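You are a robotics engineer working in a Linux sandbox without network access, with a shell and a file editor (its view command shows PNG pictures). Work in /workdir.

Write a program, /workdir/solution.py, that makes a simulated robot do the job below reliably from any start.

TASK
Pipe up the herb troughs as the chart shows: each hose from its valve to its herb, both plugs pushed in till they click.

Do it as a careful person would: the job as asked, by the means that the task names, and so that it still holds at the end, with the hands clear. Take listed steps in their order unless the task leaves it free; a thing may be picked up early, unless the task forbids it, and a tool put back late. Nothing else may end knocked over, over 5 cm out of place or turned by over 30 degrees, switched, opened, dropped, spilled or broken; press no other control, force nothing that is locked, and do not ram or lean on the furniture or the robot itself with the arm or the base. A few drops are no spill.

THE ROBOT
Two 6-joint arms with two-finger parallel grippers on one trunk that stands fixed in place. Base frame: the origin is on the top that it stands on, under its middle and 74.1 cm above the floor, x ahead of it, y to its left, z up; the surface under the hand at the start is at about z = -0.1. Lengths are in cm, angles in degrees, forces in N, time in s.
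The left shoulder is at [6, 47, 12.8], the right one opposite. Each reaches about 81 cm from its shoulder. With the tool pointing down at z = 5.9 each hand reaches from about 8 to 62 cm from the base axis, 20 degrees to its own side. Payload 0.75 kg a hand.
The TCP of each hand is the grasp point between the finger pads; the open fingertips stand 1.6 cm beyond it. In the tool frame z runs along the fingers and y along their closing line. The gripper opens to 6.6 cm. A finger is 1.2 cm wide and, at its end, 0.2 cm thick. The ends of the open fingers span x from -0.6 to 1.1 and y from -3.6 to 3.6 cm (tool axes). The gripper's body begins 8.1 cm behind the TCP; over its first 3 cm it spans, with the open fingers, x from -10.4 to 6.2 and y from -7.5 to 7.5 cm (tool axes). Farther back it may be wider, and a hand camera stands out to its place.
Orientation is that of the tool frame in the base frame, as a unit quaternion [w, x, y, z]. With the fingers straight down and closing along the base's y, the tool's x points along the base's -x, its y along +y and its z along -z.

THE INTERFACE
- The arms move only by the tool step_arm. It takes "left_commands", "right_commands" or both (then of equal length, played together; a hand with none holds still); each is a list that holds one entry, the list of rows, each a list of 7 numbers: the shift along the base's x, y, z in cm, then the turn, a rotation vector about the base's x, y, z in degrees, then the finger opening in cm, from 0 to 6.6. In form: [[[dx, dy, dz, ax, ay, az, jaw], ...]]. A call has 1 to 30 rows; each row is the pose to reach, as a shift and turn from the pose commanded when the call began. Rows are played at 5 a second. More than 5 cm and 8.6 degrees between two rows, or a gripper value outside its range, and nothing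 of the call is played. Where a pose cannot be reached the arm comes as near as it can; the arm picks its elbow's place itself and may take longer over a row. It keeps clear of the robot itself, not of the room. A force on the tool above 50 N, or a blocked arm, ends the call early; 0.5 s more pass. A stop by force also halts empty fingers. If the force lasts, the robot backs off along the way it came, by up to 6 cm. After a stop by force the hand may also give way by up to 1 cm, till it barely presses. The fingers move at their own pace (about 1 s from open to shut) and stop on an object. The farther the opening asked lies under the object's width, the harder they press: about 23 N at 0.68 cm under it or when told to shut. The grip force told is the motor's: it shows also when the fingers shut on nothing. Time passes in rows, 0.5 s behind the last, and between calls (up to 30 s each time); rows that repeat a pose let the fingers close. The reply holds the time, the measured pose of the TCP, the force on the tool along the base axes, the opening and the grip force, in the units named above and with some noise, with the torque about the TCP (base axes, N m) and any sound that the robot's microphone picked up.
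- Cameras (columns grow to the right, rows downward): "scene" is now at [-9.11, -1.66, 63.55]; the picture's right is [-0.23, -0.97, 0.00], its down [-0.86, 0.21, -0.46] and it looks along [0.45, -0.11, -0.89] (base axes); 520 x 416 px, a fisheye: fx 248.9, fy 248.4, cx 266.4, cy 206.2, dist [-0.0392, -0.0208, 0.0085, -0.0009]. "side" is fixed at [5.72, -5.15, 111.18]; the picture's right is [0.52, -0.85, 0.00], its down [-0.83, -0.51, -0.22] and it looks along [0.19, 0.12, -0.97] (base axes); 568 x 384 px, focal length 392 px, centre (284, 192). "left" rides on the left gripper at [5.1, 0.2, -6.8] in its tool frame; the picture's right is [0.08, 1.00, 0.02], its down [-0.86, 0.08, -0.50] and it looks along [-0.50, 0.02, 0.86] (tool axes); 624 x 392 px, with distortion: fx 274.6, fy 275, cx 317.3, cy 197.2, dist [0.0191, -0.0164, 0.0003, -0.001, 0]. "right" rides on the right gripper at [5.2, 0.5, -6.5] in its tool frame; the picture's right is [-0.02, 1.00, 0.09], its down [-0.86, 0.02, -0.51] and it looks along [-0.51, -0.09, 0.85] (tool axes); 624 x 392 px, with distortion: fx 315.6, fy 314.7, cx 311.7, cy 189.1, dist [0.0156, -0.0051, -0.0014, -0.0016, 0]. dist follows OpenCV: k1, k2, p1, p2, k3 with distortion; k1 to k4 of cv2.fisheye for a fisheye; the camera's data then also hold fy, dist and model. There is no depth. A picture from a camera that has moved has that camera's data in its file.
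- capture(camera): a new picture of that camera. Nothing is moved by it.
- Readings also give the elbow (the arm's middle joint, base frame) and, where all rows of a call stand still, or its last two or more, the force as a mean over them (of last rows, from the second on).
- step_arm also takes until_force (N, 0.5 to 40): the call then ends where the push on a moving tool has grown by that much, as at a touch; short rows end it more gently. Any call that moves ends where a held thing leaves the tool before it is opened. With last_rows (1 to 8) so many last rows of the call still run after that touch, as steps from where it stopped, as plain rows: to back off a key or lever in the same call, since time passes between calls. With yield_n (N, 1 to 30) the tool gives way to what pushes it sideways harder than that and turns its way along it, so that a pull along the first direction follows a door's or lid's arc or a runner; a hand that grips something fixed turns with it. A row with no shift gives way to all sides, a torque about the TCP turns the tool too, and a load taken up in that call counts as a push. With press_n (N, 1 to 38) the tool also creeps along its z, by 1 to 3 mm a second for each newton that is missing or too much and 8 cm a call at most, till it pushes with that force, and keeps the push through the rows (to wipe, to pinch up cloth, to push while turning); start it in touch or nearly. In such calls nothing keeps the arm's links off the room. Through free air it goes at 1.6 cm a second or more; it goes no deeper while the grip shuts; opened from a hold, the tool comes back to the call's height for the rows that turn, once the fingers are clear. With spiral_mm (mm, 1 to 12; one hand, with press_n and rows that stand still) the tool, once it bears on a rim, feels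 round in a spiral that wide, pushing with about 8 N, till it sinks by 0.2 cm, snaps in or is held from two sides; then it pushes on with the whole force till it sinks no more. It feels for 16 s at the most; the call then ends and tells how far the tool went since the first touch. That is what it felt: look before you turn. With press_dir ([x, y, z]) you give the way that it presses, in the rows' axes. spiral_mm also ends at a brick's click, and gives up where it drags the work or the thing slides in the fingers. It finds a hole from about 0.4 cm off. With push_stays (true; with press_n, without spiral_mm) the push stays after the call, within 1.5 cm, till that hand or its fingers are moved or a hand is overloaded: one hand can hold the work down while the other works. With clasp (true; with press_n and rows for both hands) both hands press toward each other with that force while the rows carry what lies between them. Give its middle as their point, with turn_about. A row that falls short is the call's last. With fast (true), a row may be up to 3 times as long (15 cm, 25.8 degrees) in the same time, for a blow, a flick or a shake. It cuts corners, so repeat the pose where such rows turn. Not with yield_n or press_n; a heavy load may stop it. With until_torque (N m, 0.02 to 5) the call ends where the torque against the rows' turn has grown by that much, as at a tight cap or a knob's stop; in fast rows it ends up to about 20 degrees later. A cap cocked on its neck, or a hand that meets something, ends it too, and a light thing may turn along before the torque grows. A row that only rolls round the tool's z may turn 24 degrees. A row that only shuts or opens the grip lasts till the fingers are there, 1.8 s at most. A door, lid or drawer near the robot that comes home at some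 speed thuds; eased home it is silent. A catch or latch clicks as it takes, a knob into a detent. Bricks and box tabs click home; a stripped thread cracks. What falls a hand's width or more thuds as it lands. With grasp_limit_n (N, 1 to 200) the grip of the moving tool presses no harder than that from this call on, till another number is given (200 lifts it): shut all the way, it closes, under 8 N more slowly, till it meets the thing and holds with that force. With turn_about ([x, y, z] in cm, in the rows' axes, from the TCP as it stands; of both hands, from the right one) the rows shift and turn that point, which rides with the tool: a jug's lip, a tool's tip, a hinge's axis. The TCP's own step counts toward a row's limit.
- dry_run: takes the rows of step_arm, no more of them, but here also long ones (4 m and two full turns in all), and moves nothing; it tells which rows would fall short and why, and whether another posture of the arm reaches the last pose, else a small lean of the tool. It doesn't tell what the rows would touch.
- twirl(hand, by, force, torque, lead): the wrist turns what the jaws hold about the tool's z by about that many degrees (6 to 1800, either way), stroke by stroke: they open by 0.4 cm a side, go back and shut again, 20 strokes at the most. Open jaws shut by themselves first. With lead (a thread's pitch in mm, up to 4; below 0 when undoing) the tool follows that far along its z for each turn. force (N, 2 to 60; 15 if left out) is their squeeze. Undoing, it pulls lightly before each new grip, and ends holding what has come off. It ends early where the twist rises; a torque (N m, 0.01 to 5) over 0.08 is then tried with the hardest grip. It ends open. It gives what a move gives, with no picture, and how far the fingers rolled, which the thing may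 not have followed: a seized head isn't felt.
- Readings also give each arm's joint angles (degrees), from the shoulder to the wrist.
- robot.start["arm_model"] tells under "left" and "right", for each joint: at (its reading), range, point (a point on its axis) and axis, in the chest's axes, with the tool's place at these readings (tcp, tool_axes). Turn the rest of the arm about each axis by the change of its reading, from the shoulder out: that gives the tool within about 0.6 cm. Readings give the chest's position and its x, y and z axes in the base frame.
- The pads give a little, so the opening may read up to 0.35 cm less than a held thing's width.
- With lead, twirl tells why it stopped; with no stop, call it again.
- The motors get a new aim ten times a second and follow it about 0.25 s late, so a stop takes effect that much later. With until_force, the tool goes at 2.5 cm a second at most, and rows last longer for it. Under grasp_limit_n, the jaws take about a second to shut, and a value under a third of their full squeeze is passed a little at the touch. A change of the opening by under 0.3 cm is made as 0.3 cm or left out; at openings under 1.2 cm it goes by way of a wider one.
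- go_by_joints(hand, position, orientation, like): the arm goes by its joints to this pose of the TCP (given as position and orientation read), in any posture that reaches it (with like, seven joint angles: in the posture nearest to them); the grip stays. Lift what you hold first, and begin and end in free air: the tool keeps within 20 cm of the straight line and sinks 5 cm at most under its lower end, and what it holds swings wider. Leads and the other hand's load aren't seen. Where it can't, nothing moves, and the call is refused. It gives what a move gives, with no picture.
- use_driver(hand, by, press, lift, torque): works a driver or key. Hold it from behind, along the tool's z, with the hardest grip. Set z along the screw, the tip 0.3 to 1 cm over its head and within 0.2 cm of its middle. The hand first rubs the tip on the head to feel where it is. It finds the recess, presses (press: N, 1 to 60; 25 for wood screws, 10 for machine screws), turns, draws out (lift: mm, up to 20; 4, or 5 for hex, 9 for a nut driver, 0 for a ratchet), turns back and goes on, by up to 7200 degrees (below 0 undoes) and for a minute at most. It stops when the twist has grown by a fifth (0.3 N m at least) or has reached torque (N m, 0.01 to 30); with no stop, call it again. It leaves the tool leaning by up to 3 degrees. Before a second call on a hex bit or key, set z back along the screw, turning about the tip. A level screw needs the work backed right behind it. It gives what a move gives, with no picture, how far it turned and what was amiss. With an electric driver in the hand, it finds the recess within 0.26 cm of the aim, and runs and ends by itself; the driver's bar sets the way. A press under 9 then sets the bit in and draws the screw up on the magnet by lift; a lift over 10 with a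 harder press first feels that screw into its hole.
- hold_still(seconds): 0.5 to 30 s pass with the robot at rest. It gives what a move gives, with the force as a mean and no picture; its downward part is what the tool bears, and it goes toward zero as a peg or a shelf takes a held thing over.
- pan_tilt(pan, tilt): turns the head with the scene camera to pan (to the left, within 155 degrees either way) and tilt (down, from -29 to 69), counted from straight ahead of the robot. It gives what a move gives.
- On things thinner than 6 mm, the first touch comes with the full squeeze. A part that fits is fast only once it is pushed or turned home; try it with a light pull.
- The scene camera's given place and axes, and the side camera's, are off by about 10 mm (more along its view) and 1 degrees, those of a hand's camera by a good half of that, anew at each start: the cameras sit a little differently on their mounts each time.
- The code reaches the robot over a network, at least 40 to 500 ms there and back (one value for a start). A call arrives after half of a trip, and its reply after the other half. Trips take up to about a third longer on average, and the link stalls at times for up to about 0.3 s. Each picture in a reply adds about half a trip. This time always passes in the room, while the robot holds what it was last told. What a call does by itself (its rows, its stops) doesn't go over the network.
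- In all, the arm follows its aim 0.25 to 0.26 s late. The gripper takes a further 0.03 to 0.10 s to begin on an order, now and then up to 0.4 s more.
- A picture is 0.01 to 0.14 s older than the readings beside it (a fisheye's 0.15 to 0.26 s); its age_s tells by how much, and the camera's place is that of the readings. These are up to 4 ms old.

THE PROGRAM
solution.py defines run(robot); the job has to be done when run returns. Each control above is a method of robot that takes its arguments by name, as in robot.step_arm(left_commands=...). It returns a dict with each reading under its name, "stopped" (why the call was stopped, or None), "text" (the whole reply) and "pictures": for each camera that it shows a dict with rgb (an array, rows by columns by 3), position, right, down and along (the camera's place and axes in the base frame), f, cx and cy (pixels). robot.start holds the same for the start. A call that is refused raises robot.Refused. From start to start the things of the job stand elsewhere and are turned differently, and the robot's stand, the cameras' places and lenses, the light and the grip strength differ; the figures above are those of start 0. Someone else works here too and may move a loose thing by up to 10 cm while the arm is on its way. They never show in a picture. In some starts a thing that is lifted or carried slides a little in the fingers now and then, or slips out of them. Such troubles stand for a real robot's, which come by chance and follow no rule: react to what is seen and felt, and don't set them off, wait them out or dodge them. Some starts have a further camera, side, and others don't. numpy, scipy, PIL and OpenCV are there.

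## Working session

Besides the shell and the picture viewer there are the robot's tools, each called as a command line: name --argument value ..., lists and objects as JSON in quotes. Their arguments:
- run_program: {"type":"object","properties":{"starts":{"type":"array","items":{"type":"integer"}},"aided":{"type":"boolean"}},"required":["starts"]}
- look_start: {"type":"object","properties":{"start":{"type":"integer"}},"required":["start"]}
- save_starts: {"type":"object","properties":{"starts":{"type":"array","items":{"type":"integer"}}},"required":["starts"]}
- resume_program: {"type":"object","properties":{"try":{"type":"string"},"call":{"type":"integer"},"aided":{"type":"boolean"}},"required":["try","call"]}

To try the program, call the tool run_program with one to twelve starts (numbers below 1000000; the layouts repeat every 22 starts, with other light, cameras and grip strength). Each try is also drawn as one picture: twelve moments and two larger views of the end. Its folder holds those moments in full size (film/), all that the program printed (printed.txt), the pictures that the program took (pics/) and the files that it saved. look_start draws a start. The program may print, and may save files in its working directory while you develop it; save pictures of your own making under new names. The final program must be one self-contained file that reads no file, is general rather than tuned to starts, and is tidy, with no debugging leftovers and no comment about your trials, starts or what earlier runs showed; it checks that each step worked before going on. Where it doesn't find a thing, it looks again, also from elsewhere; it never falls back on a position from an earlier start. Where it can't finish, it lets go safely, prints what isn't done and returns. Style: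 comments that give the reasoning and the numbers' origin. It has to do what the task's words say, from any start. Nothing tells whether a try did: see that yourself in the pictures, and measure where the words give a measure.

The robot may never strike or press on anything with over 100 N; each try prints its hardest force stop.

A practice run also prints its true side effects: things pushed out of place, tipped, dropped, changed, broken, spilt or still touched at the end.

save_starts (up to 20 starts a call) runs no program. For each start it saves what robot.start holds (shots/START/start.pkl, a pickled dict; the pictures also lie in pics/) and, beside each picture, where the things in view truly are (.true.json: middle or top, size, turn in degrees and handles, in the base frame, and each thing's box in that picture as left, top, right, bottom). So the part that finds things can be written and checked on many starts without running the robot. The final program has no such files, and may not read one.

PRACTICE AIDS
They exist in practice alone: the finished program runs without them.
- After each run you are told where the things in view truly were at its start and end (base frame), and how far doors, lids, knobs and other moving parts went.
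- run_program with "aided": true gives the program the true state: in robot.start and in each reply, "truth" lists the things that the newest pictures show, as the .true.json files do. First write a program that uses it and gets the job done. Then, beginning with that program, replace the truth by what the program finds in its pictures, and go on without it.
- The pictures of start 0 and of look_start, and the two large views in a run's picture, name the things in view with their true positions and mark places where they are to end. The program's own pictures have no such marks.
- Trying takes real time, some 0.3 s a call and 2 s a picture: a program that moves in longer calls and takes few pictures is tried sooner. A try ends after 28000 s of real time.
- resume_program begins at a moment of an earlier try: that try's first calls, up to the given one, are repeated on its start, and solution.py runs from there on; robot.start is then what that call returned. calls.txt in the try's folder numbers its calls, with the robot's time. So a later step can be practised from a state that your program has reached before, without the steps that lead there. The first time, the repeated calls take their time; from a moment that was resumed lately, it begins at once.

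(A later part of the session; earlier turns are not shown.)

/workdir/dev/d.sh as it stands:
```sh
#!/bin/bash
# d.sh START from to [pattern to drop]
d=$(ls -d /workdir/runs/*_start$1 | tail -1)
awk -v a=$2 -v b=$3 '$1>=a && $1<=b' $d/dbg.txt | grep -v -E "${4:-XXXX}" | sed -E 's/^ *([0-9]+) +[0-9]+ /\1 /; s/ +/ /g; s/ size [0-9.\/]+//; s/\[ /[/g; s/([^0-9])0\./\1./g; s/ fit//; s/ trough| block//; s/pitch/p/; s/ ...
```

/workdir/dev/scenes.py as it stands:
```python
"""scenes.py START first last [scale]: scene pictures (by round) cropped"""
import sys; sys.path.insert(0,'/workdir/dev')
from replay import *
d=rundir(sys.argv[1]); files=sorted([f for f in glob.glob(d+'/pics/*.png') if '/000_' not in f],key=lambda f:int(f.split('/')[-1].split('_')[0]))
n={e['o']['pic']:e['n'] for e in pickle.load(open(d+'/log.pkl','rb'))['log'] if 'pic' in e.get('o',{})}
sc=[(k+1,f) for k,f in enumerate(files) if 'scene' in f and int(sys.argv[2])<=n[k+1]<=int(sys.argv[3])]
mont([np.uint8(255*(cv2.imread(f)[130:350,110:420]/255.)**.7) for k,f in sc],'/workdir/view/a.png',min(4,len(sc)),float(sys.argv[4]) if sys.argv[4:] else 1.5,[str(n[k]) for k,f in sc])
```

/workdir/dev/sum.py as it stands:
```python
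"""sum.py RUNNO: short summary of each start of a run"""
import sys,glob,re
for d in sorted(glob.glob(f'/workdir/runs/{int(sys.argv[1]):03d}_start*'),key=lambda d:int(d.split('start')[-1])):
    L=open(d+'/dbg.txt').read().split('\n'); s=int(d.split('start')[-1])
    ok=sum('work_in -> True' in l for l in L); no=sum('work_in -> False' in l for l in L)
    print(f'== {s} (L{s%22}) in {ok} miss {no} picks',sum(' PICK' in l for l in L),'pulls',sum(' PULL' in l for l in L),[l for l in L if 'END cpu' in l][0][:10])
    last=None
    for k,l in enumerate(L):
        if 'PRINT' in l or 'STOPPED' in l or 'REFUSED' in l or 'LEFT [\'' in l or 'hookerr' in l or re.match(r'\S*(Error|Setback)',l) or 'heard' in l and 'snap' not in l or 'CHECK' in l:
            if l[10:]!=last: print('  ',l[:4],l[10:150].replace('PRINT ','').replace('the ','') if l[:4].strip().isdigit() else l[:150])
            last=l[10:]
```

run_program --starts '[85,83,71,45,54,56,58,59,60,84,64,65]' --aided true

```text
start 85: the program ran to its end; ended at 2248 s after 1289 calls; force stops 0; side effects: none; picture: runs/043_start85/film.png
truly, at the start (base frame, cm): drip hose with red plugs middle [24.2, 28.1, 0.0]; red hose plug middle [36.3, 35.6, 0.4], turned -78.0 degrees; red hose plug middle [35.5, 22.2, 0.4], turned -86.0 degrees; drip hose with blue plugs middle [32.5, 5.4, 0.0]; blue hose plug middle [43.5, 11.3, 0.4], turned -79.0 degrees; blue hose plug middle [44.9, 1.5, 0.4], turned -88.0 degrees; drip hose with yellow plugs middle [28.1, -5.1, 0.0]; yellow hose plug middle [40.0, 0.0, 0.4], turned -88.0 degrees; yellow hose plug middle [39.8, -10.4, 0.4], turned -91.0 degrees; drip hose with white plugs middle [23.0, -9.5, 0.2]; white hose plug middle [33.9, -4.0, 0.4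], turned -92.0 degrees; white hose plug middle [35.4, -13.6, 0.4], turned -85.0 degrees; drip hose with orange plugs middle [24.1, -30.7, 0.0]; orange hose plug middle [35.4, -24.7, 0.4], turned -92.0 degrees; orange hose plug middle [36.1, -38.2, 0.4], turned -100.0 degrees; long herb trough middle [51.0, -23.1, 6.2], turned -110.0 degrees
truly, at the end (base frame, cm): drip hose with red plugs middle [39.2, 11.1, 2.0]; red hose plug middle [48.3, 24.9, 4.2], turned -66.0 degrees; red hose plug middle [48.9, 2.6, 4.2], turned -43.0 degrees; drip hose with blue plugs middle [44.8, 12.5, 3.4]; blue hose plug middle [44.9, 32.7, 4.2], turned -63.0 degrees; blue hose plug middle [54.5, -2.5, 4.2], turned -45.0 degrees; drip hose with yellow plugs middle [39.4, -6.3, 1.9]; yellow hose plug middle [51.7, 0.1, 4.2], turned -45.0 degrees; yellow hose plug middle [48.0, -14.0, 4.2], turned -109.0 degrees; drip hose with white plugs middle [30.5, -15.2, 1.3]; white hose plug middle [36.4, -3.3, 0.4], turned -60.0 degrees; white hose plug middle [45.3, -21.1, 4.2], turned -110.0 degrees; drip hose with orange plugs middle [30.8, -22.5, 1.1]; orange hose plug middle [41.5, -21.2, 0.4], turned -111.0 degrees; orange hose plug middle [42.7, -28.2, 4.2], turned -109.0 degrees; short herb trough middle [52.0, 31.3, 6.0], turned -66.0 degrees

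start 83: the program ran to its end; ended at 1943 s after 1017 calls; force stops 0; side effects: none; picture: runs/043_start83/film.png
truly, at the start (base frame, cm): drip hose with red plugs middle [28.3, 36.8, 0.2]; red hose plug middle [39.4, 34.3, 0.5], turned -131.0 degrees; red hose plug middle [37.7, 28.5, 0.5], turned -111.0 degrees; drip hose with blue plugs middle [30.4, 14.8, 0.2]; blue hose plug middle [37.2, 26.2, 0.5], turned -58.0 degrees; blue hose plug middle [44.5, 13.0, 0.5], turned -77.0 degrees; drip hose with yellow plugs middle [26.6, -2.3, 0.2]; yellow hose plug middle [34.9, 7.6, 0.5], turned -64.0 degrees; yellow hose plug middle [39.4, -1.8, 0.5], turned -64.0 degrees; drip hose with white plugs middle [20.5, -4.3, 0.3]; white hose plug middle [32.9, -1.2, 0.6], turned -98.0 degrees; white hose plug middle [30.9, -12.6, 0.5], turned -108.0 degrees; drip hose with orange plugs middle [18.2, -15.5, 0.2]; orange hose plug middle [29.6, -15.2, 0.5], turned -119.0 degrees; orange hose plug middle [28.9, -23.4, 0.5], turned -104.0 degrees; short herb trough middle [52.4, 24.2, 6.1], turned -110.0 degrees
truly, at the end (base frame, cm): drip hose with red plugs middle [43.7, 14.5, 1.9]; red hose plug middle [45.5, 22.3, 4.3], turned -109.0 degrees; red hose plug middle [59.4, 10.2, 4.3], turned -132.0 degrees; drip hose with blue plugs middle [42.2, 19.4, 2.1]; blue hose plug middle [48.4, 30.1, 4.3], turned -108.0 degrees; blue hose plug middle [54.2, 4.9, 4.3], turned -134.0 degrees; drip hose with yellow plugs middle [41.1, -2.0, 3.1]; yellow hose plug middle [56.8, 7.5, 4.3], turned -132.0 degrees; yellow hose plug middle [38.2, -17.3, 4.3], turned -91.0 degrees; drip hose with white plugs middle [36.5, -13.2, 3.5]; white hose plug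 middle [35.6, -18.5, 0.8], turned 154.0 degrees; white hose plug middle [38.4, -24.8, 4.3], turned -90.0 degrees; drip hose with orange plugs middle [37.6, -13.8, 2.8]; orange hose plug middle [48.9, -0.5, 4.3], turned -132.0 degrees; orange hose plug middle [38.6, -32.3, 4.3], turned -91.0 degrees; long herb trough middle [44.3, -24.7, 6.3], turned -88.0 degrees

start 71: the program ran to its end; ended at 3308 s after 1450 calls; force stops 0; side effects: none; picture: runs/043_start71/film.png
truly, at the start (base frame, cm): drip hose with red plugs middle [28.2, 27.2, 0.2]; red hose plug middle [39.4, 34.1, 0.6], turned -67.0 degrees; red hose plug middle [38.4, 28.7, 0.6], turned -48.0 degrees; drip hose with blue plugs middle [23.8, 13.7, 0.2]; blue hose plug middle [34.1, 18.8, 0.6], turned -97.0 degrees; blue hose plug middle [36.6, 11.3, 0.6], turned -76.0 degrees; drip hose with yellow plugs middle [26.0, -6.0, 0.2]; yellow hose plug middle [36.6, 2.1, 0.6], turned -77.0 degrees; yellow hose plug middle [38.6, -10.3, 0.6], turned -85.0 degrees; drip hose with white plugs middle [22.6, -23.9, 0.2]; white hose plug middle [31.8, -15.2, 0.6], turned -73.0 degrees; white hose plug middle [35.7, -25.1, 0.6], turned -74.0 degrees; drip hose with orange plugs middle [31.5, -34.7, 0.2]; orange hose plug middle [42.9, -32.8, 0.6], turned -111.0 degrees; orange hose plug middle [43.4, -40.2, 0.6], turned -95.0 degrees; valve block middle [51.4, 1.7, 4.6], turned -85.0 degrees
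truly, at the end (base frame, cm): drip hose with red plugs middle [27.8, 17.7, 1.4]; red hose plug middle [43.1, 19.0, 4.4], turned -84.0 degrees; red hose plug middle [31.9, 6.1, 0.6], turned -120.0 degrees; drip hose with blue plugs middle [34.2, 13.0, 2.5]; blue hose plug middle [42.2, 27.5, 4.4], turned -82.0 degrees; blue hose plug middle [45.8, 1.3, 4.5], turned -87.0 degrees; drip hose with yellow plugs middle [31.7, -3.8, 1.4]; yellow hose plug middle [45.3, 5.0, 4.4], turned -84.0 degrees; yellow hose plug middle [38.3, -18.4, 0.7], turned -125.0 degrees; drip hose with white plugs middle [31.0, -10.3, 1.2]; white hose plug middle [46.1, -2.6, 4.4], turned -84.0 degrees; white hose plug middle [34.7, -25.4, 0.6], turned -117.0 degrees; drip hose with orange plugs middle [40.7, -22.1, 2.0]; orange hose plug middle [46.5, -6.5, 4.5], turned -83.0 degrees; orange hose plug middle [52.4, -33.2, 4.5], turned -60.0 degrees; valve block middle [51.8, 1.8, 4.6], turned -85.0 degrees

start 45: the program ran to its end; ended at 1230 s after 702 calls; force stops 0; side effects: none; picture: runs/043_start45/film.png
truly, at the start (base frame, cm): drip hose with red plugs middle [28.0, 37.4, 0.0]; red hose plug middle [35.3, 47.6, 0.4], turned -59.0 degrees; red hose plug middle [38.7, 41.8, 0.4], turned -36.0 degrees; drip hose with blue plugs middle [17.2, 3.8, 0.2]; blue hose plug middle [21.5, 16.2, 0.4], turned -50.0 degrees; blue hose plug middle [30.7, 4.0, 0.6], turned -85.0 degrees; drip hose with yellow plugs middle [29.7, 3.2, 0.2]; yellow hose plug middle [40.8, 9.7, 0.4], turned -83.0 degrees; yellow hose plug middle [42.0, -0.6, 0.4], turned -84.0 degrees; drip hose with white plugs middle [27.6, 0.0, 0.3]; white hose plug middle [40.1, 4.8,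 0.4], turned -102.0 degrees; white hose plug middle [38.5, -5.5, 0.4], turned -99.0 degrees; drip hose with orange plugs middle [28.0, -32.3, 0.0]; orange hose plug middle [36.5, -20.7, 0.4], turned -65.0 degrees; orange hose plug middle [41.6, -40.1, 0.4], turned -102.0 degrees; short herb trough middle [45.4, 28.5, 5.9], turned -86.0 degrees
truly, at the end (base frame, cm): drip hose with red plugs middle [35.1, 16.1, 1.9]; red hose plug middle [39.8, 23.9, 4.1], turned -86.0 degrees; red hose plug middle [51.0, 15.3, 4.1], turned -85.0 degrees; drip hose with blue plugs middle [36.8, 17.3, 1.6]; blue hose plug middle [39.1, 32.3, 4.1], turned -84.0 degrees; blue hose plug middle [51.5, 7.9, 4.1], turned -89.0 degrees; drip hose with yellow plugs middle [40.6, -3.7, 2.6]; yellow hose plug middle [51.2, 11.5, 4.2], turned -85.0 degrees; yellow hose plug middle [45.1, -14.4, 4.1], turned -73.0 degrees; drip hose with white plugs middle [40.0, -9.6, 2.3]; white hose plug middle [51.7, 4.0, 4.1], turned -85.0 degrees; white hose plug middle [47.4, -21.4, 4.1], turned -74.0 degrees; drip hose with orange plugs middle [42.6, -12.7, 3.9]; orange hose plug middle [51.9, 0.4, 4.1], turned -89.0 degrees; orange hose plug middle [49.7, -28.6, 4.2], turned -74.0 degrees; short herb trough middle [45.4, 28.5, 5.9], turned -86.0 degrees

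start 54: the program ran to its end; ended at 1503 s after 700 calls; force stops 0; side effects: none; picture: runs/043_start54/film.png
truly, at the start (base frame, cm): drip hose with red plugs middle [20.1, 17.4, -0.5]; red hose plug middle [25.6, 29.3, -0.3], turned -43.0 degrees; red hose plug middle [32.8, 19.9, -0.2], turned -45.0 degrees; drip hose with blue plugs middle [27.7, 18.0, -0.6]; blue hose plug middle [40.4, 25.2, -0.3], turned -84.0 degrees; blue hose plug middle [37.7, 8.2, -0.3], turned -106.0 degrees; drip hose with yellow plugs middle [30.4, 0.7, -0.5]; yellow hose plug middle [42.2, 7.0, -0.3], turned -86.0 degrees; yellow hose plug middle [42.2, -4.2, -0.3], turned -85.0 degrees; drip hose with white plugs middle [18.3, -3.0, -0.6]; white hose plug middle [29.5, 0.0, -0.3], turned -107.0 degrees; white hose plug middle [30.2, -8.5, -0.3], turned -111.0 degrees; drip hose with orange plugs middle [26.8, -24.2, -0.6]; orange hose plug middle [39.9, -17.1, -0.3], turned -88.0 degrees; orange hose plug middle [35.3, -37.3, -0.3], turned -125.0 degrees; long herb trough middle [51.8, -26.5, 5.6], turned -67.0 degrees
truly, at the end (base frame, cm): drip hose with red plugs middle [37.5, 16.3, 1.3]; red hose plug middle [47.9, 21.2, 3.6], turned -97.0 degrees; red hose plug middle [49.9, 9.3, 3.6], turned -93.0 degrees; drip hose with blue plugs middle [40.0, 16.1, 1.2]; blue hose plug middle [49.0, 29.7, 3.6], turned -96.0 degrees; blue hose plug middle [49.5, 1.8, 3.6], turned -95.0 degrees; drip hose with yellow plugs middle [37.7, -7.9, 1.3]; yellow hose plug middle [49.7, 5.4, 3.6], turned -91.0 degrees; yellow hose plug middle [43.3, -21.7, 3.6], turned -69.0 degrees; drip hose with white plugs middle [38.5, -16.0, 1.9]; white hose plug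 middle [49.3, -2.2, 3.6], turned -91.0 degrees; white hose plug middle [46.2, -28.9, 3.6], turned -67.0 degrees; drip hose with orange plugs middle [40.7, -21.7, 1.6]; orange hose plug middle [49.1, -6.0, 3.6], turned -91.0 degrees; orange hose plug middle [49.1, -35.9, 3.6], turned -69.0 degrees; long herb trough middle [51.8, -26.5, 5.6], turned -67.0 degrees

start 56: the program ran to its end; ended at 1708 s after 808 calls; force stops 0; side effects: none; picture: runs/043_start56/film.png
truly, at the start (base frame, cm): drip hose with red plugs middle [27.3, 43.1, -0.5]; red hose plug middle [39.4, 41.3, -0.1], turned -128.0 degrees; red hose plug middle [35.5, 33.0, -0.1], turned -117.0 degrees; drip hose with blue plugs middle [21.5, 15.5, -0.5]; blue hose plug middle [33.4, 19.8, -0.1], turned -93.0 degrees; blue hose plug middle [33.3, 9.4, -0.1], turned -96.0 degrees; drip hose with yellow plugs middle [20.3, -8.5, -0.1]; yellow hose plug middle [27.4, 2.4, -0.1], turned -51.0 degrees; yellow hose plug middle [31.3, -6.5, 0.2], turned -74.0 degrees; drip hose with white plugs middle [19.5, -17.1, -0.4]; white hose plug middle [31.9, -13.4, -0.1], turned -98.0 degrees; white hose plug middle [30.6, -23.8, -0.1], turned -97.0 degrees; drip hose with orange plugs middle [18.1, -25.8, -0.4]; orange hose plug middle [29.5, -20.5, -0.1], turned -90.0 degrees; orange hose plug middle [30.1, -28.9, -0.1], turned -76.0 degrees; long herb trough middle [45.1, -31.7, 5.9], turned -80.0 degrees
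truly, at the end (base frame, cm): drip hose with red plugs middle [36.5, 8.2, 2.8]; red hose plug middle [43.9, 20.1, 3.8], turned -82.0 degrees; drip hose with blue plugs middle [35.6, 12.5, 1.5]; blue hose plug middle [42.9, 28.9, 3.8], turned -82.0 degrees; blue hose plug middle [44.5, -2.4, 3.9], turned -90.0 degrees; drip hose with yellow plugs middle [34.0, -13.4, 2.8]; yellow hose plug middle [44.3, 1.4, 3.8], turned -84.0 degrees; yellow hose plug middle [37.5, -24.9, 3.8], turned -82.0 degrees; drip hose with white plugs middle [33.2, -18.9, 2.2]; white hose plug middle [44.6, -6.4, 3.8], turned -88.0 degrees; white hose plug middle [38.9, -32.6, 3.8], turned -82.0 degrees; drip hose with orange plugs middle [33.9, -25.3, 1.5]; orange hose plug middle [44.8, -10.4, 3.8], turned -86.0 degrees; orange hose plug middle [40.2, -40.4, 3.8], turned -82.0 degrees; long herb trough middle [45.0, -31.6, 5.9], turned -80.0 degrees; short herb trough middle [49.6, 25.2, 5.7], turned -84.0 degrees

start 58: the program ran to its end; ended at 1415 s after 805 calls; force stops 0; side effects: none; picture: runs/043_start58/film.png
truly, at the start (base frame, cm): drip hose with red plugs middle [18.5, 21.7, 0.2]; red hose plug middle [29.7, 26.9, 0.6], turned -91.0 degrees; red hose plug middle [30.7, 15.8, 0.6], turned -95.0 degrees; drip hose with blue plugs middle [19.2, 4.7, 0.3]; blue hose plug middle [29.5, 12.1, 0.6], turned -76.0 degrees; blue hose plug middle [31.4, 4.1, 0.6], turned -68.0 degrees; drip hose with yellow plugs middle [23.2, -0.3, 0.2]; yellow hose plug middle [34.4, 5.9, 0.6], turned -85.0 degrees; yellow hose plug middle [35.3, -4.5, 0.6], turned -85.0 degrees; drip hose with white plugs middle [24.8, -19.5, 0.2]; white hose plug middle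 [35.8, -11.5, 0.6], turned -74.0 degrees; white hose plug middle [36.2, -20.4, 0.6], turned -66.0 degrees; drip hose with orange plugs middle [18.6, -24.8, 0.3]; orange hose plug middle [26.4, -15.1, 0.6], turned -70.0 degrees; orange hose plug middle [32.3, -25.0, 0.6], turned -69.0 degrees; valve block middle [48.5, -2.1, 4.5], turned -102.0 degrees
truly, at the end (base frame, cm): drip hose with red plugs middle [34.5, 13.9, 2.2]; red hose plug middle [47.3, 19.8, 4.4], turned -75.0 degrees; red hose plug middle [44.2, 6.4, 4.3], turned -101.0 degrees; drip hose with blue plugs middle [34.5, 13.6, 2.0]; blue hose plug middle [45.0, 27.9, 4.4], turned -73.0 degrees; blue hose plug middle [42.8, -0.9, 4.3], turned -103.0 degrees; drip hose with yellow plugs middle [33.7, -10.1, 2.4]; yellow hose plug middle [43.4, 2.7, 4.4], turned -100.0 degrees; yellow hose plug middle [43.2, -23.4, 4.4], turned -82.0 degrees; drip hose with white plugs middle [33.9, -19.0, 2.0]; white hose plug middle [41.9, -4.7, 4.4], turned -100.0 degrees; white hose plug middle [44.6, -30.9, 4.4], turned -81.0 degrees; drip hose with orange plugs middle [35.1, -23.9, 2.9]; orange hose plug middle [41.2, -8.4, 4.4], turned -101.0 degrees; orange hose plug middle [45.8, -38.3, 4.4], turned -82.0 degrees; long herb trough middle [50.4, -29.9, 6.4], turned -80.0 degrees

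start 59: the program ran to its end; ended at 1656 s after 877 calls; force stops 0; side effects: none; picture: runs/043_start59/film.png
truly, at the start (base frame, cm): drip hose with red plugs middle [12.6, 23.4, 0.3]; red hose plug middle [20.6, 34.6, 0.5], turned -56.0 degrees; red hose plug middle [24.9, 23.8, 0.6], turned -60.0 degrees; drip hose with blue plugs middle [23.2, 23.7, 0.2]; blue hose plug middle [34.3, 30.1, 0.5], turned -84.0 degrees; blue hose plug middle [35.4, 19.8, 0.5], turned -84.0 degrees; drip hose with yellow plugs middle [23.8, 11.6, 0.2]; yellow hose plug middle [36.7, 12.1, 0.5], turned -113.0 degrees; yellow hose plug middle [33.4, 4.7, 0.5], turned -97.0 degrees; drip hose with white plugs middle [21.5, -14.1, 0.2]; white hose plug middle [31.1, -5.1, 0.5], turned -68.0 degrees; white hose plug middle [33.6, -14.2, 0.5], turned -64.0 degrees; drip hose with orange plugs middle [26.8, -36.7, 0.2]; orange hose plug middle [33.7, -29.3, 0.5], turned -69.0 degrees; orange hose plug middle [37.5, -29.5, 0.5], turned -39.0 degrees; short herb trough middle [48.3, 29.3, 6.0], turned -41.0 degrees
truly, at the end (base frame, cm): drip hose with red plugs middle [28.1, 11.8, 1.1]; red hose plug middle [35.2, 23.8, 0.5], turned -54.0 degrees; red hose plug middle [40.3, 11.9, 4.2], turned -53.0 degrees; drip hose with blue plugs middle [34.0, 11.9, 2.1]; blue hose plug middle [41.3, 27.5, 4.2], turned -41.0 degrees; blue hose plug middle [44.9, 6.1, 4.3], turned -54.0 degrees; drip hose with yellow plugs middle [33.8, -8.5, 2.1]; yellow hose plug middle [42.7, 9.0, 4.2], turned -50.0 degrees; yellow hose plug middle [39.0, -16.9, 4.2], turned -58.0 degrees; drip hose with white plugs middle [35.7, -12.0, 2.8]; white hose plug middle [47.2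, 3.1, 4.2], turned -52.0 degrees; white hose plug middle [42.7, -23.2, 4.3], turned -61.0 degrees; drip hose with orange plugs middle [39.5, -16.6, 3.7]; orange hose plug middle [46.6, -29.5, 4.3], turned -62.0 degrees; short herb trough middle [48.2, 29.3, 6.0], turned -41.0 degrees; long herb trough middle [47.8, -20.2, 6.2], turned -59.0 degrees

start 60: the program ran to its end; ended at 1394 s after 773 calls; force stops 0; side effects: none; picture: runs/043_start60/film.png
truly, at the start (base frame, cm): drip hose with red plugs middle [13.5, 22.2, 0.1]; red hose plug middle [23.5, 31.1, 0.3], turned -85.0 degrees; red hose plug middle [26.3, 16.1, 0.4], turned -77.0 degrees; drip hose with blue plugs middle [23.4, 20.5, -0.1]; blue hose plug middle [37.9, 22.6, 0.3], turned -102.0 degrees; blue hose plug middle [30.3, 9.7, 0.3], turned -115.0 degrees; drip hose with yellow plugs middle [21.7, -7.1, -0.1]; yellow hose plug middle [34.2, -4.2, 0.3], turned -101.0 degrees; yellow hose plug middle [32.3, -14.4, 0.3], turned -101.0 degrees; drip hose with white plugs middle [22.8, -21.7, 0.5]; white hose plug middle [28.8, -9.0, 0.4], turned -50.0 degrees; white hose plug middle [36.7, -22.8, 0.3], turned -67.0 degrees; drip hose with orange plugs middle [19.2, -27.9, 0.0]; orange hose plug middle [29.9, -29.8, 0.3], turned -115.0 degrees; orange hose plug middle [30.6, -31.9, 0.3], turned -92.0 degrees; valve block middle [47.5, -3.0, 4.3], turned -88.0 degrees
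truly, at the end (base frame, cm): drip hose with red plugs middle [31.4, 13.0, 1.9]; red hose plug middle [43.8, 20.1, 4.1], turned -87.0 degrees; red hose plug middle [41.4, 4.3, 4.1], turned -88.0 degrees; drip hose with blue plugs middle [34.3, 12.6, 2.4]; blue hose plug middle [43.5, 28.5, 4.1], turned -84.0 degrees; blue hose plug middle [41.7, -3.2, 4.1], turned -90.0 degrees; drip hose with yellow plugs middle [29.6, -10.5, 1.7]; yellow hose plug middle [41.5, 0.5, 4.1], turned -87.0 degrees; yellow hose plug middle [38.7, -22.0, 4.1], turned -91.0 degrees; drip hose with white plugs middle [29.9, -19.0, 2.9]; white hose plug middle [38.9, -29.6, 4.1], turned 92.0 degrees; white hose plug middle [41.9, -7.1, 4.1], turned 94.0 degrees; drip hose with orange plugs middle [30.9, -23.5, 1.9]; orange hose plug middle [42.1, -10.8, 4.1], turned -86.0 degrees; orange hose plug middle [39.1, -37.1, 4.1], turned -91.0 degrees; long herb trough middle [44.9, -29.5, 6.1], turned -89.0 degrees

start 84: the program ran to its end; ended at 1435 s after 839 calls; force stops 0; side effects: none; picture: runs/043_start84/film.png
truly, at the start (base frame, cm): drip hose with red plugs middle [26.0, 21.0, 0.2]; red hose plug middle [34.4, 32.1, 0.4], turned -61.0 degrees; red hose plug middle [39.7, 16.4, 0.4], turned -91.0 degrees; drip hose with blue plugs middle [18.6, 13.3, 0.0]; blue hose plug middle [28.1, 22.3, 0.4], turned -72.0 degrees; blue hose plug middle [30.1, 14.0, 0.4], turned -46.0 degrees; drip hose with yellow plugs middle [24.1, -6.4, 0.0]; yellow hose plug middle [31.1, 4.7, 0.4], turned -60.0 degrees; yellow hose plug middle [38.6, -8.8, 0.4], turned -81.0 degrees; drip hose with white plugs middle [21.8, -19.0, 0.0]; white hose plug middle [31.2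, -11.1, 0.4], turned -76.0 degrees; white hose plug middle [34.4, -18.5, 0.4], turned -64.0 degrees; drip hose with orange plugs middle [29.0, -28.4, 0.2]; orange hose plug middle [40.7, -24.1, 0.4], turned -98.0 degrees; orange hose plug middle [40.6, -36.2, 0.4], turned -105.0 degrees; valve block middle [48.8, 2.8, 4.4], turned -86.0 degrees
truly, at the end (base frame, cm): drip hose with red plugs middle [31.1, 15.4, 2.0]; red hose plug middle [42.1, 24.2, 4.3], turned -69.0 degrees; red hose plug middle [42.3, 10.0, 4.2], turned -86.0 degrees; drip hose with blue plugs middle [31.8, 15.8, 2.5]; blue hose plug middle [39.0, 32.3, 4.3], turned -67.0 degrees; blue hose plug middle [42.8, 2.4, 4.3], turned -88.0 degrees; drip hose with yellow plugs middle [34.2, -6.0, 2.2]; yellow hose plug middle [42.5, 6.1, 4.2], turned -84.0 degrees; yellow hose plug middle [47.0, -16.3, 4.2], turned -96.0 degrees; drip hose with white plugs middle [34.2, -13.3, 1.9]; white hose plug middle [43.1, -1.5, 4.3], turned -86.0 degrees; white hose plug middle [46.4, -24.0, 4.2], turned -96.0 degrees; drip hose with orange plugs middle [34.6, -19.4, 2.4]; orange hose plug middle [43.3, -5.4, 4.3], turned -85.0 degrees; orange hose plug middle [45.8, -31.6, 4.3], turned -97.0 degrees; short herb trough middle [46.2, 30.5, 6.1], turned -69.0 degrees

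start 64: the program ran to its end; ended at 1524 s after 808 calls; force stops 0; side effects: none; picture: runs/043_start64/film.png
truly, at the start (base frame, cm): drip hose with red plugs middle [20.5, 19.0, -0.4]; red hose plug middle [29.2, 29.4, 0.0], turned -63.0 degrees; red hose plug middle [33.2, 18.9, 0.0], turned -65.0 degrees; drip hose with blue plugs middle [18.1, -4.9, -0.2]; blue hose plug middle [25.4, 5.4, 0.0], turned -64.0 degrees; blue hose plug middle [31.9, -4.8, 0.0], turned -65.0 degrees; drip hose with yellow plugs middle [23.6, -3.8, -0.4]; yellow hose plug middle [37.1, -0.6, 0.0], turned -92.0 degrees; yellow hose plug middle [33.4, -10.2, 0.0], turned -84.0 degrees; drip hose with white plugs middle [21.3, -25.1, -0.4]; white hose plug middle [28.1, -15.6, 0.0], turned -55.0 degrees; white hose plug middle [34.3, -21.7, 0.0], turned -57.0 degrees; drip hose with orange plugs middle [26.8, -36.4, -0.4]; orange hose plug middle [37.6, -35.3, 0.0], turned -112.0 degrees; orange hose plug middle [39.3, -39.5, 0.0], turned -85.0 degrees; long herb trough middle [48.2, -32.1, 6.1], turned -76.0 degrees
truly, at the end (base frame, cm): drip hose with red plugs middle [31.9, 16.1, 1.6]; red hose plug middle [45.6, 21.8, 3.9], turned -95.0 degrees; red hose plug middle [40.3, 8.0, 4.0], turned -83.0 degrees; drip hose with blue plugs middle [35.5, 15.8, 2.4]; blue hose plug middle [46.5, 30.5, 4.0], turned -93.0 degrees; blue hose plug middle [41.4, 0.2, 4.0], turned -84.0 degrees; drip hose with yellow plugs middle [31.8, -11.8, 1.4]; yellow hose plug middle [40.8, 4.0, 4.0], turned -80.0 degrees; yellow hose plug middle [40.2, -25.8, 4.0], turned -78.0 degrees; drip hose with white plugs middle [33.0, -19.6, 2.4]; white hose plug middle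 [42.0, -3.9, 4.0], turned -80.0 degrees; white hose plug middle [42.1, -33.5, 4.0], turned -78.0 degrees; drip hose with orange plugs middle [35.4, -25.5, 3.0]; orange hose plug middle [42.5, -7.8, 4.0], turned -80.0 degrees; orange hose plug middle [44.0, -41.2, 4.0], turned -78.0 degrees; long herb trough middle [48.2, -32.1, 6.1], turned -76.0 degrees

start 65: the program ran to its end; ended at 1310 s after 764 calls; force stops 0; side effects: none; picture: runs/043_start65/film.png
truly, at the start (base frame, cm): drip hose with red plugs middle [24.2, 20.2, -0.6]; red hose plug middle [31.4, 30.8, -0.2], turned -55.0 degrees; red hose plug middle [37.4, 20.9, -0.2], turned -65.0 degrees; drip hose with blue plugs middle [21.4, 2.1, -0.4]; blue hose plug middle [28.0, 13.2, -0.2], turned -60.0 degrees; blue hose plug middle [35.8, 0.8, -0.2], turned -76.0 degrees; drip hose with yellow plugs middle [32.1, 2.3, -0.6]; yellow hose plug middle [45.4, 3.7, -0.2], turned -104.0 degrees; yellow hose plug middle [41.4, -5.1, -0.2], turned -103.0 degrees; drip hose with white plugs middle [27.7, -15.3, -0.6]; white hose plug middle [33.5, -5.3, -0.2], turned -52.0 degrees; white hose plug middle [40.8, -12.0, -0.2], turned -59.0 degrees; drip hose with orange plugs middle [21.6, -28.9, -0.6]; orange hose plug middle [34.1, -22.7, -0.2], turned -88.0 degrees; orange hose plug middle [32.5, -36.0, -0.2], turned -94.0 degrees; short herb trough middle [57.3, 25.8, 5.2], turned -120.0 degrees
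truly, at the end (base frame, cm): drip hose with red plugs middle [41.4, 14.3, 1.2]; red hose plug middle [50.3, 25.1, 3.4], turned -119.0 degrees; red hose plug middle [51.6, 4.1, 3.5], turned -67.0 degrees; drip hose with blue plugs middle [49.3, 14.9, 3.8]; blue hose plug middle [54.5, 32.3, 3.5], turned -118.0 degrees; blue hose plug middle [54.9, -2.6, 3.5], turned -68.0 degrees; drip hose with yellow plugs middle [39.2, -10.0, 1.0]; yellow hose plug middle [53.2, 0.7, 3.4], turned -66.0 degrees; yellow hose plug middle [45.4, -21.5, 3.4], turned -97.0 degrees; drip hose with white plugs middle [41.0, -16.1, 2.0]; white hose plug middle [56.5, -6.0, 3.5], turned -64.0 degrees; white hose plug middle [44.7, -28.9, 3.5], turned -97.0 degrees; drip hose with orange plugs middle [42.3, -21.5, 2.8]; orange hose plug middle [58.1, -9.3, 3.5], turned -64.0 degrees; orange hose plug middle [44.0, -36.3, 3.6], turned -95.0 degrees; long herb trough middle [50.5, -29.5, 5.4], turned -96.0 degrees
```

```bash
cd /workdir; cp -r parts dev/parts_043; python3 dev/sum.py 043 | grep -v "CHECK draw" | cut -c1-220
```

```text
== 45 (L1) in 10 miss 0 picks 12 pulls 0  702  1230
    235  blue plug at valve block: fingers do not get round plug
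    702  All hoses are connected.
== 54 (L10) in 10 miss 0 picks 10 pulls 2  700  1502
    700  All hoses are connected.
== 56 (L12) in 10 miss 0 picks 11 pulls 1  808  1708
    675  red plug at valve block: fingers did not shut on plug alone
    808  All hoses are connected.
== 58 (L14) in 10 miss 0 picks 10 pulls 3  805  1415
    805  All hoses are connected.
== 59 (L15) in 9 miss 0 picks 17 pulls 1  877  1655
    428  red plug at short trough: socket cannot be reached with this grip
    852     heard thud
    877  Not done: red plug at short trough
== 60 (L16) in 10 miss 0 picks 11 pulls 2  773  1394
    657  white plug at long trough: another hose has got between fingers
    773  All hoses are connected.
== 64 (L20) in 10 miss 0 picks 10 pulls 2  808  1523
    808  All hoses are connected.
== 65 (L21) in 10 miss 0 picks 11 pulls 2  764  1310
    587  white plug at long trough: plug is not to be seen in fingers
    764  All hoses are connected.
== 71 (L5) in 11 miss 12 picks 16 pulls 3 1451  3308
    349  white plug at long trough: plug does not go in
    362   CONNECT orange plug at long trough -7.59 CHECK reseat
    626  white plug at long trough: plug does not go in
    638     heard thud
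    640   CONNECT orange plug at long trough -7.59 CHECK reseat
    672   CONNECT orange plug at long trough -7.59 CHECK reseat
    810  yellow plug at long trough: plug does not go in
    979     heard pop
    986   CONNECT yellow plug at long trough 7.59 CHECK reseat
    992  CHECK depth yellow plug at long trough None
    992  yellow plug at long trough: plug is not to be seen in its socket
    995   CONNECT yellow plug at long trough 7.59 CHECK reseat
   1001  CHECK depth yellow plug at long trough None
   1001  yellow plug at long trough: plug is not to be seen in its socket
   1124  white plug at long trough: plug does not go in
   1434  red plug at valve block: another hose has got between fingers
   Runt RuntimeError: call cap
== 83 (L17) in 9 miss 0 picks 11 pulls 13 1017  1942
    543     heard thud
    619  blue plug at valve block: fingers do not get round plug
    707  CHECK search white plug at valve block
    739  white plug at valve block: plug cannot be taken as it lies
    920  CHECK search white plug at valve block
    950  white plug at valve block: plug cannot be taken as it lies
    955  CHECK search white plug at valve block
    991  white plug at valve block: plug cannot be taken as it lies
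   1017  Not done: white plug at valve block
== 84 (L18) in 10 miss 0 picks 13 pulls 3  839  1435
    428  white plug at valve block: fingers do not get round plug
    531  blue plug at valve block: another hose has got between fingers
    580  blue plug at valve block: fingers do not get round plug
    839  All hoses are connected.
== 85 (L19) in 17 miss 0 picks 21 pulls 6 1289  2248
    584  white plug at long trough: plug sits badly in fingers
    719   CONNECT blue plug at short trough 4.28 CHECK reseat
    804   CONNECT red plug at short trough -4.28 CHECK reseat
    891   CONNECT blue plug at short trough 4.28 CHECK reseat
   1093   CONNECT red plug at short trough -4.28 CHECK reseat
   1132  CHECK room white plug at valve block [ -3.   3. -24.]
   1133   CONNECT red plug at valve block 7.62 CHECK reseat
   1158   CONNECT yellow plug at valve block 3.81 CHECK reseat
   1183   CONNECT red plug at valve block 7.62 CHECK reseat
   1210   CONNECT yellow plug at valve block 3.81 CHECK reseat
   1236   CONNECT yellow plug at valve block 3.81 CHECK reseat
   1261  CHECK room white plug at valve block [ -3.   3. -24.]
   1264  CHECK room orange plug at valve block [ -3.   3. -24.]
   1289  Not done: white plug at valve block, orange plug at valve block
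```

```bash
cd /workdir; cat dev/ev.py | head -30; python3 dev/ev.py 59 330 880 | cut -c1-200 | grep -v "^ *[0-9]* *[0-9]* *DEPTH" | head -70
```

```text
"""ev.py START from to: compact story"""
import sys,glob,re
d=sorted(glob.glob(f'/workdir/runs/*_start{sys.argv[1]}'))[-1]; a,b=int(sys.argv[2]),int(sys.argv[3]); o=''
R=lambda s,n=0:re.sub(r'-?\d+\.\d*',lambda m:f'{float(m[0]):.{n}f}',re.sub(r'\s+',' ',s)).replace('[ ','[').replace(' ]',']').replace('array','').replace('np.float64','').replace('np.int64','')
for l in open(d+'/dbg.txt'):
    if not l[:4].strip().isdigit() or not a<=int(l[:4])<=b: continue
    n=int(l[:4]); t=l[10:].strip(); t=re.sub(r'the (\w)\w+ plug at the (\w)\w+ \w+',r'\1\2',t); w=t.split()
    if w[0]=='FETCH': o+=f'\n{n} '+R(t[6:])
    elif w[0]=='WAY': o+=' W'+R(' '.join(w[2:]),2).replace('.00','').replace('0.','.')
    elif w[0]=='PULL': o+=f' {n}PULL '+R(' '.join(w[1:2]+w[3:])).replace('(','').replace(')','').replace("'",'').replace(', ',',')
    elif w[0]=='PICK': o+=' PICK '+w[1][0]+R(' '.join(w[3:]))
    elif w[0]=='CONNECT': o+=f' {n}CON'
    elif w[0]=='LAY': o+=f' {n}LAY'
    elif w[0]=='PRINT': o+=f' {n}!'+t[10:].replace('the ','')[:40]
    elif w[0]=='work_in' and w[1]=='->': o+=f' {n}{w[2]}'
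    elif w[0].isupper() and w[0] not in('CANDS','DEPTH','SURVEY','ENDS','CHECK'): o+=' '+R(t,1)[:60]
print(sys.argv[1]+':',o.strip())
59: 333PULL p117 left,[26,10,1],[20,12,1]
349 rv [24 10 0] Wp119 [0 0 0 0] PICK l[25 11 1 -15 2] 0 35 364CON 407True
413 rs [23 26 1] Wp141 [0 0 0 0] PICK l[23 26 1 78 -2] 0 22 428CON 428!socket cannot be reached with this grip 428LAY
440 rs [32 20 1] Wp148 [0 0 0 0] PICK l[32 20 1 46 2] 0 22 455CON 455!socket cannot be reached with this grip 455LAY
466 rs [28 23 1] Wp155 [0 0 0 0] PICK l[29 23 1 60 2] 0 22 481CON 481!socket cannot be reached with this grip 481LAY
491 ov [34 -30 1] Wp162 [0 0 1.25 0] PICK r[34 -30 1 21 -0] 0 28 506CON 551True
557 ol [39 -30 1] Wp182 [0 0 0 0] PICK r[39 -30 1 -58 1] 0 22 572CON 601True
607 wl [34 -15 1] Wp200 [0 0 0 1] PICK r[34 -15 1 26 -1] 0 28 626CON 664True
670 wv [35 -1 1] Wp224 [.10 2.50 5 0] PICK r[36 -1 1 41 -2] 2 35 690CON 715True
721 rs [32 20 1] Wp241 [0 0 0 0] PICK l[32 20 1 45 2] 0 22 736CON 736!socket cannot be reached with this grip 736LAY
747 rs [28 24 1] Wp248 [0 0 0 0] PICK l[29 24 1 61 2] 0 22 765CON 765!socket cannot be reached with this grip 765LAY
775 rs [31 21 1] Wp256 [0 0 0 0] PICK l[32 21 1 46 2] 0 22 792CON 792!socket cannot be reached with this grip 792LAY
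803 rs [28 24 1] Wp263 [0 0 0 0] PICK l[28 24 1 62 2] 0 22 818CON 818!socket cannot be reached with this grip 818LAY
828 rs [31 21 1] Wp270 [0 0 0 0] PICK l[31 21 1 47 2] 0 22 843CON 843!socket cannot be reached with this grip 843LAY 877!done: rs END cpu 125.6 pics 286
```

```bash
cd /workdir; cat parts/50_plan.py
```

```text
# ---------------------------------------------------------------------------
# Choosing postures and ways that keep clear of the room
# ---------------------------------------------------------------------------
# Balls (x, y, z, radius; tool frame) that cover the nearly shut fingers, and the
# hand: the fingers' rail, motor, camera, the bracket opposite it, and the wrist.
FINGERS = np.array([[x * front, y * side, z, r] for front in (1, -1) for side in (1, -1) for x, y, z, r in
                    [(0.2, 1.1, 1.1, 0.5), (0.5, 1.5, -0.7, 0.8), (0.8, 2.0, -2.4, 1.15),
                     (1.0, 2.5, -4.4, 1.6), (1.0, 3.0, -6.4, 2.0)]])
HAND = np.array([[0, 5.3, -9, 2.9], [0, -5.3, -9, 2.9], [0, 0, -11, 3.5], [5.3, 0, -7.6, 1.7],
                 [-6.5, 0, -11.5, 2.7], [-9.5, 0, -12, 3.0], [0, 0, -15, 3.5], [0, 0, -19, 4.3]])
PADDING = 0.4                           # by about so much the hand's balls are too large
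CARRY = 3.0     # a carried plug's height above the sockets


def backed(p, rot, by=4.0):
    """A hand's pose, drawn back along its fingers."""
    return p - by * rot[:, 2], rot


def plug_axes(yaw, pitch, roll):
    return turn([0, 0, yaw]) @ turn([0, -pitch, 0]) @ turn([roll, 0, 0])


def grip_pose(place, yaw, tilt, roll=0.0, pitch=0.0):
    """The hand's pose for a plug. The fingertips reach down to half a millimetre
    above its underside, and the pads cross it a little ahead of its middle,
    which leaves the spigot less leverage to tip it in the grip."""
    sin, cos = np.sin(np.radians(tilt)), np.cos(np.radians(tilt))
    height = FINGER_END * cos + max(0.6 * sin, -0.4 * sin) - BODY_R + 0.05
    axes = plug_axes(yaw, pitch, roll)
    return place + axes @ [0.25 - height * sin / cos, 0, height], axes @ attitude(0, tilt)


class Planner:
    """Rates postures, and finds ways between them."""

    def __init__(self, boxes, chart, plug):
        self.boxes, self.chart, self.plug = boxes, chart, plug
        self.tether = None      # where the plug's hose is fixed, if its other end is connected

    def obstacles(self):
        """Origins, axes, lower and upper corners of the blocks to keep out of."""
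        origin, axes = self.chart.frame()
        level = origin, turn([0, 0, yaw_of(axes[:, 0])])
        # The chart stands in the middle of a niche 122 cm wide, on two feet.
        blocks = [((origin, axes), cuboid([-0.3, 30], 22 * SIGNS, [-0.7, 31])),
                  (level, cuboid([14, 40], [-70, 70], [-20, 90])),
                  ((np.zeros(3), np.eye(3)), cuboid([-12, 5], [-5, 5], [-5, 75]))]      # the robot's post
        for side in (1, -1):
            blocks += [(level, cuboid([-90, 40], [60 * side, 90 * side], [-20, 90])),
                       (level, cuboid([-1.5, 14], [16 * side, 18.5 * side], [-20, -11]))]
        for box in self.boxes:
            # Behind a plug that is in, the hose is still stiff where it begins to droop.
            plugs = [cuboid([-FACE - length, -FACE], y + radius * SIGNS, SOCKET_Z - droop + radius * SIGNS)
                     for y in box.filled for length, radius, droop in ((3.4, 0.6, 0), (6, 0.3, 0.5))]
            blocks += [((box.frame()[0], turn([0, 0, box.yaw])), part * box.belief.size) for part in box.bulk + plugs]
        return [np.array(column) for column in zip(*[(*frame, c.min(axis=0), c.max(axis=0)) for frame, c in blocks])]

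    def gaps(self, points):
        origins, axes, low, high = self.obstacles()
        local = np.einsum("nbi,bij->nbj", points[:, None] - origins, axes)
        return norm(local - np.clip(local, low, high)).min(axis=1)

    def span(self, places):
        """How far the plug's hose has to reach from its fixed end."""
        return 0.0 if self.tether is None else norm(places - self.tether)

    def clearance(self, arm, track, margin=0.0, load=()):
        """The least room, less the margin, that the fingers with their load
        (more balls) have along a track, and that the rest of the arm has."""
        balls, centres = np.vstack([*load, FINGERS, HAND]), []
        for q in track:
            tcp, tool, joints, _ = arm.chain.links(q)
            centres.append(np.vstack([tcp + balls[:, :3] @ tool.T, np.linspace(joints[4], joints[2], 6)]))
        centres, hand = np.array(centres), slice(len(balls) - len(HAND), len(balls))
        gaps = self.gaps(centres.reshape(-1, 3)).reshape(len(track), -1) - np.reshape(margin, (-1, 1))
        # The robot keeps the hand out of a drum round the arm's foot (sounded with dry_run).
        aside, above = norm(centres[:, hand, :2] - arm.chain.points[0, :2]), centres[:, hand, 2]
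        drum = np.hypot(np.maximum(aside - 13, 0), np.maximum(above - 11.5, 0))
        gaps[:, hand] = np.min([gaps[:, hand], drum, above - arm.belief.table], axis=0)
        room = gaps.min(axis=0) - np.r_[balls[:, 3], np.full(5, 3.5), 6.0]      # forearm and elbow
        return room[:hand.start].min(), room[hand.start:].min()

    def strain(self, arm, track):
        """0 for easy postures, a few units for awkward ones, inf for impossible ones."""
        if not arm.chain.allows(track, 6):
            return np.inf
        fingers, hand = self.clearance(arm, track)
        stretch = max(map(arm.chain.stretch, track))
        if fingers < 0 or hand < -PADDING or stretch > 59.7:
            return np.inf
        straight_wrist = ramp(abs(track[:, 4]).min(), 22, 4)    # there its rolling joints must spin
        return (2 * ramp(hand, 1.5, 0) + 2 * ramp(hand, 0, -PADDING) + 2 * ramp(stretch, 56, 60)
                + 4 * straight_wrist ** 2 + ramp(abs(track[:, 3]).max(), 100, 170))

    def rate(self, arm, poses):
        """The strain of a short run of poses, in the posture with the wrist bent down."""
        shoulder, (p, rot) = arm.chain.points[0], poses[0]
        swing = wrap(yaw_of(p - 20 * rot[:, 2] - shoulder) - yaw_of(arm.chain.tcp - shoulder))
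        q = arm.chain.at + [swing * arm.chain.axes[0, 2], 0, 0, 0, 0, 0]
        lead_in = arm.chain.follow(q, between([arm.chain.pose(q), poses[0]], 15, 25))
        if lead_in is None:
            return np.inf
        return self.strain(arm, arm.chain.follow(wrap(lead_in[-1]), poses))

    def route(self, arm, goal):
        """Poses to pass on the way to the goal: none if the straight line is
        free, else the shortest detour. Height counts double, since lifting a
        plug drags its hose about. None if there is no way."""
        (p0, r0), (p1, r1) = arm.pose(), goal
        halfway = turn(turn_of(r1 @ r0.T) / 2) @ r0
        middles = (p0 + p1) / 2 + cuboid([6, 0, -6, -12, -20], [-16, -8, 0, 8, 16], [0, 6, 13])
        detour = norm(middles - p0) + norm(middles - p1) + middles[:, 2]
        middles = middles[np.argsort(detour)]
        high = [np.r_[p[:2], max(p[2], 22.0)] for p in (p0, p1)]
        options = [[], *([(middle, halfway)] for middle in middles), [(p0 + 6 * UP, r0), (p1 + 6 * UP, r1)],
                   [(high[0], r0), (high[1], r1)]]
        # The wrist may have to turn the long way round.
        options += [[(high[0], r0), ((high[0] + high[1]) / 2, attitude(yaw, 0)), (high[1], r1)] for yaw in (0, 90, -90)]
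        load = ()
        if self.plug.arm is arm:
            load = np.c_[(self.plug.world(cuboid([-2, 0.7, 2], [0], [0])) - p0) @ r0, [0.4, 0.7, 0.2]]
            # No detour may draw the hose taut; the shortest is 40 cm long, and bends at both ends.
            leash = max(self.span(p0), self.span(p1), 31) + 1
            options = [via for via in options if all(self.span(p) < leash for p, _ in via)]
        ways = []
        for via in options:
            poses = between([(p0, r0), *via, goal], 3.0, 6.0)
            track = arm.chain.follow(arm.q, poses)
            if not arm.chain.allows(track, 5) or abs(np.diff([arm.q, *track], axis=0)).max() > 35:
                continue
            # A moving arm strays by a centimetre or two. The first step is
            # excused: the hand may start close to something.
            first = int(len(track) > 1)
            stray = [0.25 * max(min(norm(p - p0) - 3, norm(p - p1)), 0) for p, _ in poses[first:]]
            for margin in (0.0, 0.6, 1.4, 2.9):
                fingers, hand = self.clearance(arm, track[first:], np.minimum(stray, margin), load)
                if fingers < 0 or hand < -PADDING:
                    break
                ways.append((margin, via))
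            else:
                return via
        return max(ways, key=lambda way: way[0], default=(0, None))[1]

    def go(self, arm, goal):
        via = self.route(arm, goal)
        if via is None:
            raise Setback(f"the {arm.name} arm finds no free way")
        arm.move(*goal, via=via)

    def back_off(self, arm):
        """Makes the small turn of the joints that gains the most room and height."""
        def gain(step):
            return np.minimum(self.clearance(arm, [arm.q + step]), 4).sum() + 0.5 * arm.chain.pose(arm.q + step)[0][2]

        steps = itertools.product(*[(0, -3, 3)] * 3, [0], (0, -6, 6), [0])
        step = max((step for step in steps if arm.chain.allows(arm.q_read + step, 0)), key=gain, default=0)
        arm.command([arm.chain.pose(arm.q_read + step)])
```

```bash
cd /workdir; cat dev/state.py | head -50; dev/d.sh 59 413 440 | cut -c1-170; python3 dev/scenes.py 59 400 420 2
```

```text
"""state.py RUNDIR CALL: freezes the Job's state after that call into dev/blob.py (use restore(robot) in a resumed test)"""
import sys,base64,zlib,copy; sys.path.insert(0,'/workdir/dev')
from replay import *
d=rundir(sys.argv[1]); n=int(sys.argv[2]); m=module(d+'/solution.py'); J=[]
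init=m.Job.__init__
def i2(s,r): J.append(s); init(s,r)
m.Job.__init__=i2
S={}
def freeze():
    j=J[0]; pick=lambda o,ks:{k:copy.deepcopy(getattr(o,k)) for k in ks.split() if hasattr(o,k)}
    st={k:v for k,v in R.start.items() if k not in('text',)}; st['pictures']={c:{a:b for a,b in p.items() if a!='rgb'} for c,p in st['pictures'].items()}
    S.update(start=st,x=j.belief.x.copy(),cov=j.belief.cov.copy(),arms=[(pick(a,'way q_read aim jaw opening table_colour bias'),pick(a.friction,'state cov')) for a in j.arms],
      boxes=[pick(b,'filled labels marks home aside') for b in j.boxes],ends=[(e.colour,j.boxes.index(e.box),e.y,pick(e,'clicked pulled setbacks misses')) for e in j.ends],
      plug=(j.plug.colour,j.plug.arm and j.plug.arm.name),TB=m.TB,truth=m.SPY.truth)
class R2(Replay):
    def __getattr__(s,k):
        f=Replay.__getattr__(s,k)
        def g(**kw):
            if s.k>=n: freeze(); raise Done()
            return f(**kw)
        return g
R=R2(d)
try: m.run(R)
except Done: pass
open('/workdir/dev/blob.py','w').write('BLOB='+repr(base64.b64encode(zlib.compress(pickle.dumps(S))))+'''
def restore(robot):
    import base64,zlib,pickle
    S=pickle.loads(zlib.decompress(base64.b64decode(BLOB))); robot.start=S['start']; j=Job(robot); robot.truth=S['truth']; TB.update(S['TB'])
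    n=len(S['x']); j.belief.x[:n]=S['x']; j.belief.cov[:n,:n]=S['cov']
    for a,(u,v) in zip(j.arms,S['arms']): a.__dict__.update(u); a.friction.__dict__.update(v)
    for b,u in zip(j.boxes,S['boxes']): b.__dict__.update(u)
    for c,k,y,u in S['ends']: j.ends.append(End(c,j.boxes[k],y)); j.ends[-1].__dict__.update(u)
    j.plug.colour=S['plug'][0]; j.plug.arm=S['plug'][1] and j.arms[S['plug'][1]=='right']
    return j
def the_end(j,s): return [e for e in j.ends if e.colour[0]+e.box.name[0]==s][0]
''')
print('ok',S['plug'])
413 CANDS p140 rs(23,26,80) ov(34,-29,20) ol(38,-30,50) wl(34,-15,20) wv(31,-5,20)
413 FETCH the red plug at the short [22.51 25.81 .51]
415 p141 Plug ok .94/69 z.7 err [-.35 -.7 -.16] y -1 p -2/0
415 WAY red p141 [. . . .]
415 PICK left red [22.81 25.61 .65 77.94 -2.3 ] .00 22
417 p142 Plug ok .92/66 z1.1 err [-.3 -.55 -.02] y -0 p -1/0
419 p143 Plug ok .98/66 z.5 err [-.32 -.54 .06] y -0 p -1/0
421 p144 Plug ok 1.00/64 z.4 err [-.35 -.52 .07] y -1 p -1/0
424 p145 Plug ok .98/62 z.3 err [-.35 -.51 .09] y -1 p -1/0
425 shut 1.26
425 gripped 1.26 [.23 . .98 . -22.03]
427 p146 Plug ok .84/62 z.6 held [.18 . 1.07 .59 -21.65] err [-.36 -.47 . ] y -1 p -1/0
428 CONNECT the red plug at the short -4.28 [inf -20. -4. .7]
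428 PRINT the red plug at the short: the socket cannot be reached with this grip
428 LAY DOWN
440 CANDS p147 rs(32,20,40) ov(34,-30,20) ol(37,-30,50) wl(34,-15,20) wv(31,-5,20)
440 FETCH the red plug at the short [31.56 20.13 .53]
```

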